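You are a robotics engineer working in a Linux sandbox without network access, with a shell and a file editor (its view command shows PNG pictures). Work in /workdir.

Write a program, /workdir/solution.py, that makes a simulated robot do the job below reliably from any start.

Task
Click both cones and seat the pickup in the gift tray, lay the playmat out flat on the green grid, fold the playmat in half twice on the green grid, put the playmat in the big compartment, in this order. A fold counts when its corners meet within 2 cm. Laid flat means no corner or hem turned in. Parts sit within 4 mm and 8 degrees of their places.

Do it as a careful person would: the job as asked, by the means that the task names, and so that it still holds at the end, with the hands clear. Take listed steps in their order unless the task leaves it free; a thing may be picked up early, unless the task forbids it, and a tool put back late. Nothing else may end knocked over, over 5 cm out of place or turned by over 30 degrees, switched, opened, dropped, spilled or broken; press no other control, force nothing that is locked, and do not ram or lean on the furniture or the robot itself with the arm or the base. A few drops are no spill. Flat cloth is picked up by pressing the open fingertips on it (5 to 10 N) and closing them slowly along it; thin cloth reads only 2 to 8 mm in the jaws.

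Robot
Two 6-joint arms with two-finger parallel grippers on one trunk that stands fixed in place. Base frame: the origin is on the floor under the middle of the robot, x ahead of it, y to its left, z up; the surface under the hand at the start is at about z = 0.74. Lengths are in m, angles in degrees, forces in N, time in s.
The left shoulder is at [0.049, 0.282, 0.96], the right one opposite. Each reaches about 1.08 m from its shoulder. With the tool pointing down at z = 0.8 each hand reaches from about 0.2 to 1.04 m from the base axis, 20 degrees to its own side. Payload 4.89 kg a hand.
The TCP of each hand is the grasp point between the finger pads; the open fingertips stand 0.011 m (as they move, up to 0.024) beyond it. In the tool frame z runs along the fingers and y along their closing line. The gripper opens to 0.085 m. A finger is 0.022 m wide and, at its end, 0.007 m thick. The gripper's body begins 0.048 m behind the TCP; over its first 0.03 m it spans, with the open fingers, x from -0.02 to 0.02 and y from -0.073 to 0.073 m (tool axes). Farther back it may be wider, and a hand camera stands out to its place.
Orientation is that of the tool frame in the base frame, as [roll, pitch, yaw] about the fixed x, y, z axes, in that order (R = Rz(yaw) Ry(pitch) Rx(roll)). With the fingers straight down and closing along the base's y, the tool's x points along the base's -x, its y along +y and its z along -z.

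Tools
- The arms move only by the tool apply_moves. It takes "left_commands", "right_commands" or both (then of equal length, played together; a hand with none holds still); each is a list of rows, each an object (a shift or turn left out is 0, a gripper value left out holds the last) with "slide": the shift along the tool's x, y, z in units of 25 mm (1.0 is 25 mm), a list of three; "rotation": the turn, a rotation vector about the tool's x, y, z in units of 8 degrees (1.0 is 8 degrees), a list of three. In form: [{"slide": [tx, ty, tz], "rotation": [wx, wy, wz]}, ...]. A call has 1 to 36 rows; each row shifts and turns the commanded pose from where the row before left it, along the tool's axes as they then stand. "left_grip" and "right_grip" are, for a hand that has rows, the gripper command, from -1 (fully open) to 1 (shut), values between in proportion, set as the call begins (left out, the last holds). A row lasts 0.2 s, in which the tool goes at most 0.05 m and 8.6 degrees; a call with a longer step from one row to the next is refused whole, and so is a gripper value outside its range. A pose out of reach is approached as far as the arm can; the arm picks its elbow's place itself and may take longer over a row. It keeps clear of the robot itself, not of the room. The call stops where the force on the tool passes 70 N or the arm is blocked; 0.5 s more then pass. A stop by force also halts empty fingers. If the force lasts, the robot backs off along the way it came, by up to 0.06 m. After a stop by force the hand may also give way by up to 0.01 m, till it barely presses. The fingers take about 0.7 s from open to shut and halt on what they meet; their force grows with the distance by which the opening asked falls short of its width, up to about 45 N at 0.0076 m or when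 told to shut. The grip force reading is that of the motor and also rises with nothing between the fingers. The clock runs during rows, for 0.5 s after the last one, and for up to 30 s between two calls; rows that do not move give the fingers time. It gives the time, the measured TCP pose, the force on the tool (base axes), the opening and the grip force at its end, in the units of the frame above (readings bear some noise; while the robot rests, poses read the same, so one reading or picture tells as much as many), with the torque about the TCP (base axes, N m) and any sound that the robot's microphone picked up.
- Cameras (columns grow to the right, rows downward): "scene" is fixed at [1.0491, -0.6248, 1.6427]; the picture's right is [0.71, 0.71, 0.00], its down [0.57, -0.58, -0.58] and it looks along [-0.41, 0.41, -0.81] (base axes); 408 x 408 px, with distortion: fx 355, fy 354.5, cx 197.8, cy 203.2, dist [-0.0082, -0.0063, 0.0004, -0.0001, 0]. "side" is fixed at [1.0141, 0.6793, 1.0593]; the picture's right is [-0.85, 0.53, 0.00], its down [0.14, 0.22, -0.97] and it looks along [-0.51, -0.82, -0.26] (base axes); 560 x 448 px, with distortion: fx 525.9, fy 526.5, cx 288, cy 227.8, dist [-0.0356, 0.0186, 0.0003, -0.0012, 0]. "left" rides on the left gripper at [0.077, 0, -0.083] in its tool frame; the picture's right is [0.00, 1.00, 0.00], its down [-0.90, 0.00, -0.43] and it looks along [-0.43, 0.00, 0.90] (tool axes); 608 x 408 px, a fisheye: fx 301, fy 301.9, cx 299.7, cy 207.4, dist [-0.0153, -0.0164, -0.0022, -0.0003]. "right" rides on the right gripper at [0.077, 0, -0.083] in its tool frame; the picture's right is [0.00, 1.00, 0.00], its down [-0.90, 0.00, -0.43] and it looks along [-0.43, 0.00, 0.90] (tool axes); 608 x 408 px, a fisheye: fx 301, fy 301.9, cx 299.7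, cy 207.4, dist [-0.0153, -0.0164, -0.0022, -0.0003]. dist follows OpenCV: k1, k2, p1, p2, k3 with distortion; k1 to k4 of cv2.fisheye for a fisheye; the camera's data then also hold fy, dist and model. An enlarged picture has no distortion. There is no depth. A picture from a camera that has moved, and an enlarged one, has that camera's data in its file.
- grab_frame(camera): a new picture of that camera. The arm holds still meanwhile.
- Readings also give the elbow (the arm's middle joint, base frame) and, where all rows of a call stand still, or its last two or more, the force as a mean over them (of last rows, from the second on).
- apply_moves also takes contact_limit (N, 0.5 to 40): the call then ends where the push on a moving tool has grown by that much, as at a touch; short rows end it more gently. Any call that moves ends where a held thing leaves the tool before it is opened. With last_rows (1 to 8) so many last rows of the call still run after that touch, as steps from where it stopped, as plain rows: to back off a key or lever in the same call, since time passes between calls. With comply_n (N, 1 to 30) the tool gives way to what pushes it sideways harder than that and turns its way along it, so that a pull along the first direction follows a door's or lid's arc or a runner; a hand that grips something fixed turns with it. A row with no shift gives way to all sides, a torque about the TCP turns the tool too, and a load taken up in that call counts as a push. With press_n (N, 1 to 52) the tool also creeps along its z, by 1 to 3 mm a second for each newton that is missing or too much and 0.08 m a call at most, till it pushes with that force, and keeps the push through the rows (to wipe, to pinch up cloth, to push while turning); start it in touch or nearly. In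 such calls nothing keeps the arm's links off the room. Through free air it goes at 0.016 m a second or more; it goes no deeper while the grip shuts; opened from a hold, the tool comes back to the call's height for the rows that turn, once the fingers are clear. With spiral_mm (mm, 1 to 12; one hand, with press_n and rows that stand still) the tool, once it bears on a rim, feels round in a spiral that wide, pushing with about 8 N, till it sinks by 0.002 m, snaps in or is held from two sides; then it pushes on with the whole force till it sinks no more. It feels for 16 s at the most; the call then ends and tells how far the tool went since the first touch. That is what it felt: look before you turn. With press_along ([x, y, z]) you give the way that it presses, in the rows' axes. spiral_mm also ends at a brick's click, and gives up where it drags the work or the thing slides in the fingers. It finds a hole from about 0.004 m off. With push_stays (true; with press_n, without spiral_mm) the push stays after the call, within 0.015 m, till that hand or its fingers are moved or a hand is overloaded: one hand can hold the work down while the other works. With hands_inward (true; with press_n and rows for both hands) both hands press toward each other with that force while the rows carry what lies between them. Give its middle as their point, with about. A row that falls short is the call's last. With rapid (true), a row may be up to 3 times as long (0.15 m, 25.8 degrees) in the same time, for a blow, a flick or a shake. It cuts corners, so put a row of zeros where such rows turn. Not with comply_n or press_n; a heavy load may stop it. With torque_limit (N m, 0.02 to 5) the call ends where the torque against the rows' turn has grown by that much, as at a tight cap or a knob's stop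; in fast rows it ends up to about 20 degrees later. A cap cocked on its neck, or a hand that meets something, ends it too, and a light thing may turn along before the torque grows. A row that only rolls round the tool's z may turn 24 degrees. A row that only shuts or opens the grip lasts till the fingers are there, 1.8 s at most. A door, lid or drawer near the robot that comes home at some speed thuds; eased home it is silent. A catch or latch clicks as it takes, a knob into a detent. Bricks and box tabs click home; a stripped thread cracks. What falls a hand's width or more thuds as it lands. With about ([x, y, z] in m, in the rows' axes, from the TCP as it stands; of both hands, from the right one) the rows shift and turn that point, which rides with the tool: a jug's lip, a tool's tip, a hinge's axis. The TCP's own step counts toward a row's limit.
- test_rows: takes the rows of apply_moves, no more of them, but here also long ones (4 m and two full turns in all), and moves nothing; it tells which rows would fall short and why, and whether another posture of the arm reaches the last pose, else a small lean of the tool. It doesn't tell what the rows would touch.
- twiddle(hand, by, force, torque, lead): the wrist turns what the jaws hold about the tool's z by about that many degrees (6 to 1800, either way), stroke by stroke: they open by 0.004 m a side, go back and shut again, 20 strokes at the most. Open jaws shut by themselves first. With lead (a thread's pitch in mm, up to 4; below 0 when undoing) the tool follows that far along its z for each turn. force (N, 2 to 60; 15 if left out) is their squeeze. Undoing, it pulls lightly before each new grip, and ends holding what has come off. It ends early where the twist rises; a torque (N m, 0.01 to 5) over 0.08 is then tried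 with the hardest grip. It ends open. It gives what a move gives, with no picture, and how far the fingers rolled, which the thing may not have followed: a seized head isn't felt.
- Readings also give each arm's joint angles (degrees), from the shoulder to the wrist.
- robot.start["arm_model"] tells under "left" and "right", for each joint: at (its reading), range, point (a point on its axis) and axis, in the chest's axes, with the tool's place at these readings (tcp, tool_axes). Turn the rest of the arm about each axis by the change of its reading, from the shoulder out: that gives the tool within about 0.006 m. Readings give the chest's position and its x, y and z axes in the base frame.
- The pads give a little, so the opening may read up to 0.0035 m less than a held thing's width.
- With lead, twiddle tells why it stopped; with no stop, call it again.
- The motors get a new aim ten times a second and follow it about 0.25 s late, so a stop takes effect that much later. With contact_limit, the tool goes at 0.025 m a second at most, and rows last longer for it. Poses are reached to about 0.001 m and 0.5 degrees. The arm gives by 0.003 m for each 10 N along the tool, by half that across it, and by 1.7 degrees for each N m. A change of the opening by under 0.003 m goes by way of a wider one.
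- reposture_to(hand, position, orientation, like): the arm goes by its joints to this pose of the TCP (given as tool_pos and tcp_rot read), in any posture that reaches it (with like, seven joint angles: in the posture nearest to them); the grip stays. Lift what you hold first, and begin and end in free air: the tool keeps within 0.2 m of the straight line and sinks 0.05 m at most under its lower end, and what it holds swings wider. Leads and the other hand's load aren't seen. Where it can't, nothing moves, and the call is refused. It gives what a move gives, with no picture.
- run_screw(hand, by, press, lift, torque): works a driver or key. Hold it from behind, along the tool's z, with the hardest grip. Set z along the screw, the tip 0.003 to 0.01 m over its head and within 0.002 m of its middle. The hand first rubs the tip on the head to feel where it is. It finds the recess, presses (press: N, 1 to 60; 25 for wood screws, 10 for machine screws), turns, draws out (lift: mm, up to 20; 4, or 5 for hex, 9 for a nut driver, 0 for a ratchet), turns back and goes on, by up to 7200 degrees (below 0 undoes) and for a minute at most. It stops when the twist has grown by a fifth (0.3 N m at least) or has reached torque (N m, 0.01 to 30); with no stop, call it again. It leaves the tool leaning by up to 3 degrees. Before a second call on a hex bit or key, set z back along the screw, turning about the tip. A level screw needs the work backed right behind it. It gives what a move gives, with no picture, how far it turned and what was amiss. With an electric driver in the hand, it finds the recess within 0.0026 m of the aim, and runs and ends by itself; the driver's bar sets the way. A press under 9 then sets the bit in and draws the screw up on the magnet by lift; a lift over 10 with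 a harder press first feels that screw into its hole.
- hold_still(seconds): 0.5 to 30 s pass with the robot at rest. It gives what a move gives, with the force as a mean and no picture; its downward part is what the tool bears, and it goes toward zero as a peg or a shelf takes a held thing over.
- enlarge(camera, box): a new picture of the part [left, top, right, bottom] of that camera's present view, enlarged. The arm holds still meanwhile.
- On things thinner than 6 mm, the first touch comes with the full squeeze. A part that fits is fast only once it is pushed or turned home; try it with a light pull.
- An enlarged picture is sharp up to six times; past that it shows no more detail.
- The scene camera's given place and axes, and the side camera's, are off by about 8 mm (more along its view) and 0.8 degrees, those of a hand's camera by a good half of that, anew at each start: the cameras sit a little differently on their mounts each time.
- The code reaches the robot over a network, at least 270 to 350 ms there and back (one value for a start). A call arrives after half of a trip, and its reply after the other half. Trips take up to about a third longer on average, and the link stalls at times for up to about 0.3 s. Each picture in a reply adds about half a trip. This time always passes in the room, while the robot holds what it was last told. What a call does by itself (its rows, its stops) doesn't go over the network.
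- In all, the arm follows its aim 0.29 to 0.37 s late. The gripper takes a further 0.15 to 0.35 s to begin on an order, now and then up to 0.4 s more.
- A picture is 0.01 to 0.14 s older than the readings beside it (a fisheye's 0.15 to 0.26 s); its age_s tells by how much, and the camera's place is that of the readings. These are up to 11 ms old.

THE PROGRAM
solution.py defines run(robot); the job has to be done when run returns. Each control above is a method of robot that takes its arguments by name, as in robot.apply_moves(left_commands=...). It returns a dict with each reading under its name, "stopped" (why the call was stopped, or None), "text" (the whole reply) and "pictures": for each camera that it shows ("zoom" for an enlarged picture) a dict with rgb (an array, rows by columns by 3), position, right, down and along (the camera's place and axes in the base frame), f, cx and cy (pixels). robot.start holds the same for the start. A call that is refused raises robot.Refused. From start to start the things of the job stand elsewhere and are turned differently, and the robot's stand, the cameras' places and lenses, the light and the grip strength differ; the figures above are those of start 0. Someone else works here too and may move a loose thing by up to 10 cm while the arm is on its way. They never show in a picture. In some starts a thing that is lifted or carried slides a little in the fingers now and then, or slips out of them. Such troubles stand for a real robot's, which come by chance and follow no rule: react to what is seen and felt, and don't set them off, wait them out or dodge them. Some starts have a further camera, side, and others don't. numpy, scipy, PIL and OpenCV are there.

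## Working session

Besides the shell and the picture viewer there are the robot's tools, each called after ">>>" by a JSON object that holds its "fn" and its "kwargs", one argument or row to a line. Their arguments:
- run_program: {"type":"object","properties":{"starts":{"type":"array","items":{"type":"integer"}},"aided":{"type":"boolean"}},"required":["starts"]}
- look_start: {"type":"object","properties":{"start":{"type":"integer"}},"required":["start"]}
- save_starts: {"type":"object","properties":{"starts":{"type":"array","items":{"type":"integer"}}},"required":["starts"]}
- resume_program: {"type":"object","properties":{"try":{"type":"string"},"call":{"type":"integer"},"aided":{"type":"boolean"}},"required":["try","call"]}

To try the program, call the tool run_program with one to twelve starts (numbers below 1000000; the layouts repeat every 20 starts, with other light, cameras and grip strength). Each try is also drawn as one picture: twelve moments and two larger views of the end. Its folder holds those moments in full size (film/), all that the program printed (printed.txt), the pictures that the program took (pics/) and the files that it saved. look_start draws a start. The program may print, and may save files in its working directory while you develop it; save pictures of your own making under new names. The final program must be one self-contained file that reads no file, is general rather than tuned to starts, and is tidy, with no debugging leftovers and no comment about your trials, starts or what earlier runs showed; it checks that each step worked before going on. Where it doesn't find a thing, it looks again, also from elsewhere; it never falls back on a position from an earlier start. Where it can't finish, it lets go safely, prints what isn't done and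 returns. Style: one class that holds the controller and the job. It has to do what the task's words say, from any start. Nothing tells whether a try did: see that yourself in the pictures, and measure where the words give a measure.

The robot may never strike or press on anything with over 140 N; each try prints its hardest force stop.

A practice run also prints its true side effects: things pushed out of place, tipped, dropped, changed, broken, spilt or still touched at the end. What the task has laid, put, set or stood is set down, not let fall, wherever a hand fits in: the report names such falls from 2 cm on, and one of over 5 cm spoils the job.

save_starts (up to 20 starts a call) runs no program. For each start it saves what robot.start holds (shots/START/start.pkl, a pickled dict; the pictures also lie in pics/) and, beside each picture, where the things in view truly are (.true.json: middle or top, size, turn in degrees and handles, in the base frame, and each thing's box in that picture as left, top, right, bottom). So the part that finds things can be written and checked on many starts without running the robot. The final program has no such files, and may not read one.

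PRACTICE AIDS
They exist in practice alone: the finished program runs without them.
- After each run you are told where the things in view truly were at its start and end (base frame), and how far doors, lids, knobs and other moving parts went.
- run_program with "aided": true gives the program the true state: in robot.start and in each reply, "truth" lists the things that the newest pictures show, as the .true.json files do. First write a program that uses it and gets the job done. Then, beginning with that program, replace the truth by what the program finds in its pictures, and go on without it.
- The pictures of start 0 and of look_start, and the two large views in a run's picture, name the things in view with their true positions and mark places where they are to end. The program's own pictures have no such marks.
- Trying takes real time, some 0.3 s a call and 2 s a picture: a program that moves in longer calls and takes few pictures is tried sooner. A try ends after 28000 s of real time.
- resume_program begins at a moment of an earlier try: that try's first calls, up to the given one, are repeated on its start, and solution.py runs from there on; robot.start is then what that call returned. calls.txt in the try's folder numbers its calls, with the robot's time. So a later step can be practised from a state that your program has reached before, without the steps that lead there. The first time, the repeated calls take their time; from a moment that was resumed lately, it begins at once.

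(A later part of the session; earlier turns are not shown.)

```bash
cd /workdir; cat src/e_matview.py; cat src/c_survey.py
```

```text
    # ------------------------------------------------------ seeing the playmat

    def chart(self, pics, level=TABLE + 0.002):
        """A map of the grid and its surroundings, each spot from the nearest camera that sees it: points and masks."""
        points = lattice(np.r_[self.grid[:2], 0], GRID + 0.24, MAP_STEP)
        spots = at_height(points, level)
        blind = np.array([sample(pic, ~pic['hidden'], spots) < 1 for pic in pics])
        best = np.argmin(10 * blind + [norm(spots - pic['position']) for pic in pics], 0)
        rgb = np.take_along_axis(np.array([sample(pic, pic['rgb'], spots) for pic in pics]), best[None, ..., None], 0)[0]
        image = {'hsv': cv2.cvtColor(cv2.GaussianBlur(rgb, (0, 0), 0.7), cv2.COLOR_RGB2HSV)}
        seen = ~blind.all(0)
        on_grid = outside(self.grid, GRID, points) < -0.003
        saturation, value = image['hsv'][..., 1], image['hsv'][..., 2]
        bare = colour(image, 'teal') | (~on_grid & (saturation < 0.12) & (value > 0.62))
        lime = cleaned(colour(image, 'lime') & seen, 1)
        road = cleaned(colour(image, 'road') & (saturation < 0.35) & ~bare & seen, 2)
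        cloth = lime | cleaned(on_grid & seen & ~bare, 3) | (road & grown(lime, 55) & (value > 0.3))
        found = [patch for patch in patches(~cleaned(~cloth, 2), 1, 4000) if (patch & lime).sum() > 1500]
        cloth = ndimage.binary_fill_holes(found[0]) if found else np.zeros_like(cloth)
        chart = {'points': points, 'rgb': rgb, 'seen': seen, 'bare': bare & seen, 'cloth': cloth, 'lime': lime & cloth, 'road': road & cloth}
        if not found:
            return None
        chart['rim'] = rim_of(chart, cloth)
        chart['border'] = ndimage.distance_transform_edt(~(cloth & ~grown(lime, 3) & shrunk(cloth, 3))) * MAP_STEP - 0.003
        return chart

    def scan(self, layers=1):
        """Looks at the grid from above with both hands."""
        x, y = self.grid[:2]
        return self.chart(self.sweep([(x - 0.04, y + 0.13, y - 0.13, TABLE + 0.33, 0)]), TABLE + layers * LAYER)

    def mat_corners(self, chart):
        """The points of the cloth's outline, in the order of the rim.

        Each has its tip, its index on the rim, the rim's directions on and back, and how unlike a true corner it looks.
        """
        rim = chart['rim']
        hull = cv2.convexHull(rim.astype(np.float32))
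        ahead, behind = np.roll(rim, -20, 0) - rim, np.roll(rim, 20, 0) - rim
        angles = np.degrees(np.arctan2(cross(ahead, behind), (ahead * behind).sum(1))) % 360
        corners = []
        for k in np.flatnonzero((angles == ndimage.minimum_filter1d(angles, 41, mode='wrap')) & (angles < 150)):
            hems = [rim[(k + sense * np.arange(12, 46)) % len(rim)] for sense in (1, -1)]
            ways = [bearing(hem[-10:].mean(0) - hem[:10].mean(0)) for hem in hems]
            span = (ways[1] - ways[0] + 30) % 360 - 30
            inside = rim[k] + np.array([[r * heading(ways[0] + share * span) for share in np.linspace(0.25, 0.75, 5)]
                                        for r in np.linspace(0.008, 0.04, 9)])
            if span < 155 and cv2.pointPolygonTest(hull, tuple(rim[k]), True) < 0.008:
                flaws = [2 * (1 - read(chart, 'lime', inside).mean()), (0.045 - read(chart, 'border', rim[k])) / 0.04,
                         (abs(span - 85) - 25) / 40, min((angles[k] - span - 18) / 40, 0.5)]
                corners.append({'tip': rim[k], 'index': k, 'ways': ways, 'flaw': np.maximum(flaws, 0).sum()})
        return corners

    def mat_hems(self, chart):
        """Pairs of corners (side -> corner), each with how unlike a whole, straight hem they and the rim between them look."""
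        rim, hems = chart['rim'], []
        for first, second in itertools.permutations(self.mat_corners(chart), 2):
            between = rim[(first['index'] + np.arange((second['index'] - first['index']) % len(rim))) % len(rim)]
            line = second['tip'] - first['tip']
            if 0.11 < norm(line) < MAT[0] + 0.03 and len(between) < 0.55 * len(rim):
                bulge = cross(between - first['tip'], line) / norm(line)
                flaws = [(bulge.max() - 0.015) / 0.03, (-bulge.min() - 0.04) / 0.04, (0.2 - norm(line)) / 0.15,
                         2 * (0.85 - (read(chart, 'border', between) > 0.008).mean()), 0.3 * (norm(line) > MAT.mean())]
                hems.append((first['flaw'] + second['flaw'] + np.maximum(flaws, 0).sum(), {-1: first, 1: second}))
        return hems

    def box_of(self, chart):
        """Middle and turn (x along the long side), and size, of the least rectangle round the cloth."""
        middle, size, yaw = cv2.minAreaRect(chart['points'][chart['cloth']].astype(np.float32))
        return np.array([*middle, wrap(yaw + 90 * (size[0] < size[1]), 180)]), np.array(sorted(size, reverse=True))

    def tips(self, chart, way):
        """The rim's points that stand out farthest ahead to the left (1) and ahead to the right (-1) of a direction."""
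        return {side: chart['rim'][(chart['rim'] @ heading(way + 42 * side)).argmax()] for side in (1, -1)}

    def blunt_corners(self, chart):
        """For a mat that lies open as a whole, its corners that are turned in, as (tip, outward direction); else None."""
        frame, size = self.box_of(chart)
        area = chart['cloth'].sum() * MAP_STEP ** 2 / MAT.prod()
        corners = [(tip, way + 45 * side) for way in frame[2] + np.array([0, 180]) for side, tip in self.tips(chart, way).items()]
        borders = [read(chart, 'border', tip) for tip, _ in corners]
        least = read(chart, 'border', chart['rim']).min()
        self.log('flatness', frame.round(3), size.round(3), round(area, 3), np.round(borders, 3), round(least, 3), round(outside(self.grid, GRID, chart['rim']).max(), 3))
        if np.abs(size - MAT).max() > 0.03 or area < 0.93 or least < 0.012 or outside(self.grid, GRID, chart['rim']).max() > 0.01:
            return None
        return [corner for corner, border in zip(corners, borders) if border < V['border']]
    # ---------------------------------------------------------------- survey

    def find_grid(self, pics):
        """Middle and turn of the green grid, from its colour."""
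        points = lattice(np.array([0.7, 0, 0]), (1.0, 1.6), 0.004)
        green = np.any([sample(pic, colour(pic, 'teal'), at_height(points, TABLE)) > 0.5 for pic in pics], 0)
        found = patches(grown(shrunk(green, 2), 2), 6, 2000)
        if not found:
            return None
        middle, size, yaw = cv2.minAreaRect(points[found[0]].astype(np.float32))
        if abs(wrap(yaw, 180)) > 45:
            size, yaw = size[::-1], yaw + 90
        return np.array([*middle, wrap(yaw, 180)]) if np.abs(size - GRID).max() < 0.04 else None

    def grid_marks(self, pic):
        """Points on the grid's inner lines, as rows of: pixel, the grid axis across the line, the line's offset."""
        step = 0.0005
        points = at_height(lattice(self.grid, GRID, step), TABLE)
        green = shrunk(sample(pic, colour(pic, 'teal'), points) > 0.5, 6)
        light = np.log(sample(pic, pic['rgb'].sum(-1), points) + 0.05)
        marks = []
        for axis, cells in enumerate(GRID_CELLS):
            flip = (lambda a: a.swapaxes(0, axis))
            ridge, usable, where = -ndimage.gaussian_filter(flip(light), (2, 5), order=(2, 0)), flip(green), flip(points)
            for line, j in itertools.product(range(1, cells), range(30, ridge.shape[1] - 30, 24)):
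                first = round((len(ridge) - 1) * line / cells) - 36
                profile = ridge[first:first + 73, j]
                i = int(np.argmax(profile))
                if usable[first:first + 73, j].all() and 0 < i < 72 and profile[i] > 5 * np.median(np.abs(profile)):
                    a, b, c = profile[i - 1:i + 2]
                    p, q = where[first + i, j], where[first + i + 1, j]
                    marks.append([*project(pic, p + (q - p) * (a - c) / (a - 2 * b + c) / 2), axis,
                                  (line / cells - 0.5) * GRID[axis]])
        return np.array(marks).reshape(-1, 4)

    def calibrate(self, pics):
        """Finds both cameras' true mounts and the grid's place, such that all views agree on the grid's lines."""
        marks = [self.grid_marks(pic) for pic in pics]

        def misfit(x):
            errors = [x[:12] / np.tile([0.004] * 3 + [0.008] * 3, 2) * 0.3]
            for pic, m in zip(pics, marks):
                view = self.mounted(pic, x[6 * HANDS.index(pic['hand']):][:6])
                local = turned(on_plane(view, m[:, :2]) - x[12:14], -x[14] * 100)
                errors.append((np.where(m[:, 2] == 0, local[:, 0], local[:, 1]) - m[:, 3]) * 1000)
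            return np.concatenate(errors)

        fit = least_squares(misfit, np.r_[np.zeros(12), self.grid / [1, 1, 100]], loss='soft_l1', f_scale=0.3, x_scale=0.01)
        self.mount = {'left': fit.x[:6], 'right': fit.x[6:12]}
        self.grid = fit.x[12:] * [1, 1, 100]
        self.log('calib', [len(m) for m in marks], np.median(np.abs(fit.fun)).round(3), (fit.x[:12] * 1000).round(1), self.grid.round(4))
        good = [pic['hand'] for pic, m in zip(pics, marks) if len(m) > 40]
        return np.median(np.abs(fit.fun)) < 0.5 and all(good.count(hand) >= 3 for hand in HANDS)

    def sweep(self, stops):
        """Pictures from both hands at each stop (x, the left hand's y, the right hand's y, z, the left hand's yaw)."""
        pics = []
        for x, left, right, z, yaw in stops:
            goals = {'left': pose((x, left), z, yaw), 'right': pose((x, right), z, -yaw)}
            self.travel({hand: self.within_reach(hand, goal) for hand, goal in goals.items()}, settle=1, grips=dict.fromkeys(HANDS, OPEN))
            pics += [self.look(hand) for hand in HANDS]
        return pics

    def survey(self):
        """Finds the grid, calibrates the cameras on it, and finds the gift tray and the parts."""
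        pics = self.set_up_cameras()
        for stop in [(0.52, 0.25, -0.25, TABLE + 0.36, 0), (0.65, 0.2, -0.2, TABLE + 0.36, 0), None]:
            self.grid = self.find_grid(pics)
            if self.grid is not None:
                break
            require(stop, 'the green grid was not found')
            pics += self.sweep([stop])
        x, y = self.grid[:2]
        for stops in ([(x, y + 0.17, y - 0.17, TABLE + 0.22, -75), (x - 0.12, y + 0.28, y - 0.24, TABLE + 0.33, 0),
                       (x + 0.02, y + 0.2, y - 0.2, TABLE + 0.22, 40)],
                      [(x - 0.05, y + 0.36, y + 0.02, TABLE + 0.25, -30), (x - 0.05, y - 0.02, y - 0.36, TABLE + 0.25, -30)]):
            pics += self.sweep(stops)
            calibrated = self.calibrate(pics)
            if calibrated:
                break
        require(calibrated, 'the hand cameras could not be calibrated on the grid')
        return [self.mounted(pic, self.mount[pic['hand']]) for pic in pics]

    def search(self, find):
        """Looks over the table from more and more places till find(pictures) gives something."""
        x, y = self.grid[:2]
        pics = []
        for stop in [(x - 0.08, y + 0.22, y - 0.22, TABLE + 0.33, 0), (x - 0.1, y + 0.45, y - 0.45, TABLE + 0.3, 0),
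                     (x + 0.08, y + 0.2, y - 0.2, TABLE + 0.25, 0), (x, y + 0.3, y - 0.3, TABLE + 0.25, -70)]:
            pics += self.sweep([stop])
            found = find(pics)
            if found is not None:
                return found
        return None

    def spot_tray(self, pics):
        """Middle and turn of the gift tray from its blue outline; its -y end is the one with the white insert."""
        fits = []
        for pic in pics:
            for body in patches(colour(pic, 'blue') & ~pic['hidden'], 1, 1500)[:2]:
                mask = ndimage.binary_propagation(body, np.ones((3, 3)), (body | colour(pic, 'bluish')) & ~shrunk(pic['hidden'], 1))
                middle, size, yaw = cv2.minAreaRect(on_plane(pic, outline(mask), TABLE + 0.02).astype(np.float32))
                if min(size) < 0.18 or max(size) > 0.45:
                    continue
                for start in (yaw, yaw + 90):
                    place, turn, misfit = fit_outline(pic, [(mask, TRAY_BOX)], at_height(middle, TABLE), spin(start), (0, 1, 5), 0.001)
                    frame = np.array([*place[:2], yaw_of(turn)])
                    ends = [sample(pic, mask, at_height(lattice(np.r_[self.in_tray((0, y), frame), frame[2]], (0.2, 0.04), 0.005), INSERT_TOP)).mean()
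                            for y in (INSERT_Y, -INSERT_Y)]
                    if abs(ends[0] - ends[1]) > 0.4:
                        fits.append((misfit, frame + [0, 0, 180 * (ends[0] > ends[1])]))
        misfit, frame = min(fits, key=lambda fit: fit[0], default=(1, None))
        return frame if misfit < 0.005 else None

    def in_tray(self, local, frame=None):
        frame = self.tray if frame is None else frame
        return frame[:2] + turned(local, frame[2])

    def fit_insert(self, pic, frame):
        """Refines the tray's frame on the seams and the inner edge of the white insert; None if they don't show."""
        step, inner = 0.00025, INSERT_Y + INSERT_DEPTH / 2
        across = np.arange(-0.006, 0.006, step)
        probes = [((side * POCKET[0] / 2, INSERT_Y + y), 0) for side in (-1, 1) for y in (-0.028, -0.025, -0.022, 0.022, 0.026, 0.03, 0.034)]
        probes += [((x, inner), 1) for x in np.arange(-0.1, 0.101, 0.01)]
        behind = turned(pic['position'][:2] - frame[:2], -frame[2])[1] > inner
        hits = []
        for local, axis in probes:
            level = TABLE + TRAY_FLOOR if axis and behind else INSERT_TOP
            line = local + across[:, None] * np.eye(2)[axis]
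            strip = line[:, None] + np.linspace(-0.001, 0.001, 5)[:, None] * np.eye(2)[1 - axis]
            red = np.log(sample(pic, pic['rgb'][..., 0], at_height(self.in_tray(strip, frame), level)).mean(1) + 0.05)
            signal = ndimage.gaussian_filter1d(red, 2, order=2 - axis, mode='nearest') * (-1 if axis else 1)
            i = int(np.argmax(signal))
            if 3 < i < len(line) - 4 and red[:4].min() > math.log(0.3) and signal[i] > (0.04 if axis else 0.004) and (axis or red[-4:].min() > math.log(0.3)):
                hits.append((self.in_tray(line[i], frame), axis, local[axis]))
        axes = [axis for _, axis, _ in hits]
        if axes.count(0) < 4 or axes.count(1) < 6:
            return None

        def misfit(x):
            return [(turned(point - x[:2], -x[2])[axis] - offset) * 1000 for point, axis, offset in hits]

        fit = least_squares(misfit, frame, loss='cauchy', f_scale=0.3, x_scale=[0.001, 0.001, 0.3])
        agree = np.abs(fit.fun) < 0.6
        self.log('insert', fit.x.round(4), axes.count(0), axes.count(1), agree.mean().round(2))
        return fit.x if all(agree[np.array(axes) == axis].sum() >= 4 for axis in (0, 1)) and agree.mean() > 0.6 else None

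    def part_masks(self, pic, kind, scale):
        """Patches of a picture that may be a cone or the pickup, as lists of masks; scale is in pixels a metre."""
        if kind == 'cone':
            lime = grown(colour(pic, 'lime') & (pic['hsv'][..., 1] > 0.3), 0.004 * scale)
            masks = patches(colour(pic, 'orange'), 0.012 * scale, 8e-5 * scale ** 2)
            return [[m] for m in masks if (m & lime).sum() < 0.5 * m.sum() and np.median(pic['hsv'][m][:, 0]) > 12]
        blue, yellow = colour(pic, 'blue'), colour(pic, 'yellow')
        roofs = patches(shrunk(yellow, 1) & grown(blue, 0.012 * scale), 0.002 * scale, 5e-5 * scale ** 2)
        bodies = [body for body in patches(blue | yellow, 0.004 * scale, 4e-4 * scale ** 2) if (body & blue).any()]
        return [[body, *[grown(roof, 2) & yellow for roof in roofs if (body & roof).any()][:1]] for body in bodies]

    def fit_part(self, pic, kind, masks, level=TABLE, free_height=False):
        """Place, turn and misfit of a cone or the pickup that stands upright at about this level."""
        middle, size, yaw = cv2.minAreaRect(on_plane(pic, outline(masks[0]), level + 0.012).astype(np.float32))
        if max(size) > 0.12 or (kind == 'pickup' and len(masks) < 2):
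            return at_height(middle, level), spin(0), 1.0
        free = (0, 1, 2) if free_height else (0, 1)
        if kind == 'cone':
            return fit_outline(pic, [(masks[0], CONE)], at_height(middle, level), spin(0), free)
        yaw += 90 * (size[0] < size[1])
        return min((fit_outline(pic, list(zip(masks, (PICKUP, ROOF))), at_height(middle, level), spin(start), free + (5,))
                    for start in (yaw, yaw + 180)), key=lambda fit: fit[2])

    def fit_fallen(self, pic, kind, mask, level=TABLE):
        """Place, turn (its top points along x), misfit and model of a cone or the pickup that has fallen over."""
        middle, size, yaw = cv2.minAreaRect(on_plane(pic, outline(mask), level + 0.012).astype(np.float32))
        if not 0.02 < max(size) < 0.12:
            return at_height(middle, level), spin(0), 1.0, None
        yaw += 90 * ((size[0] < size[1]) == (kind == 'cone'))
        return min(((*fit_outline(pic, [(mask, model)], at_height(middle, level), spin(yaw + flip), (0, 1, 5)), model)
                    for model in FALLEN[kind] for flip in (0, 180)), key=lambda fit: fit[2])

    def spot_parts(self, pics, kind):
        """Where loose cones or pickups stand or lie, best seen first."""
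        sightings = []
        for pic in pics:
            scale = pic['focus'][0] / (pic['position'][2] - TABLE) * 0.7
            for masks in self.part_masks(pic, kind, scale):
                place, _, misfit = self.fit_part(pic, kind, masks)
                if misfit > 0.003:
                    place, _, misfit, _ = self.fit_fallen(pic, kind, masks[0])
                    misfit += 0.001
                slant = norm(place[:2] - pic['position'][:2]) / (pic['position'][2] - TABLE)
                packed = any(norm(on_plane(pic, outline(masks[0]), INSERT_TOP + 0.01).mean(0) - self.slot(x)) < 0.025 for x in self.seated)
                if misfit < 0.003 and slant < 1.3 and -0.25 < place[0] - self.grid[0] < 0.4 and not packed:
                    sightings.append((misfit + 0.001 * slant, place[:2]))
        found = []
        for score, place in sorted(sightings, key=lambda s: s[0]):
            if all(norm(place - other) > 0.024 for other in found):
                found.append(place)
                self.log('spot', kind, place.round(3), round(score, 4))
        return found
```

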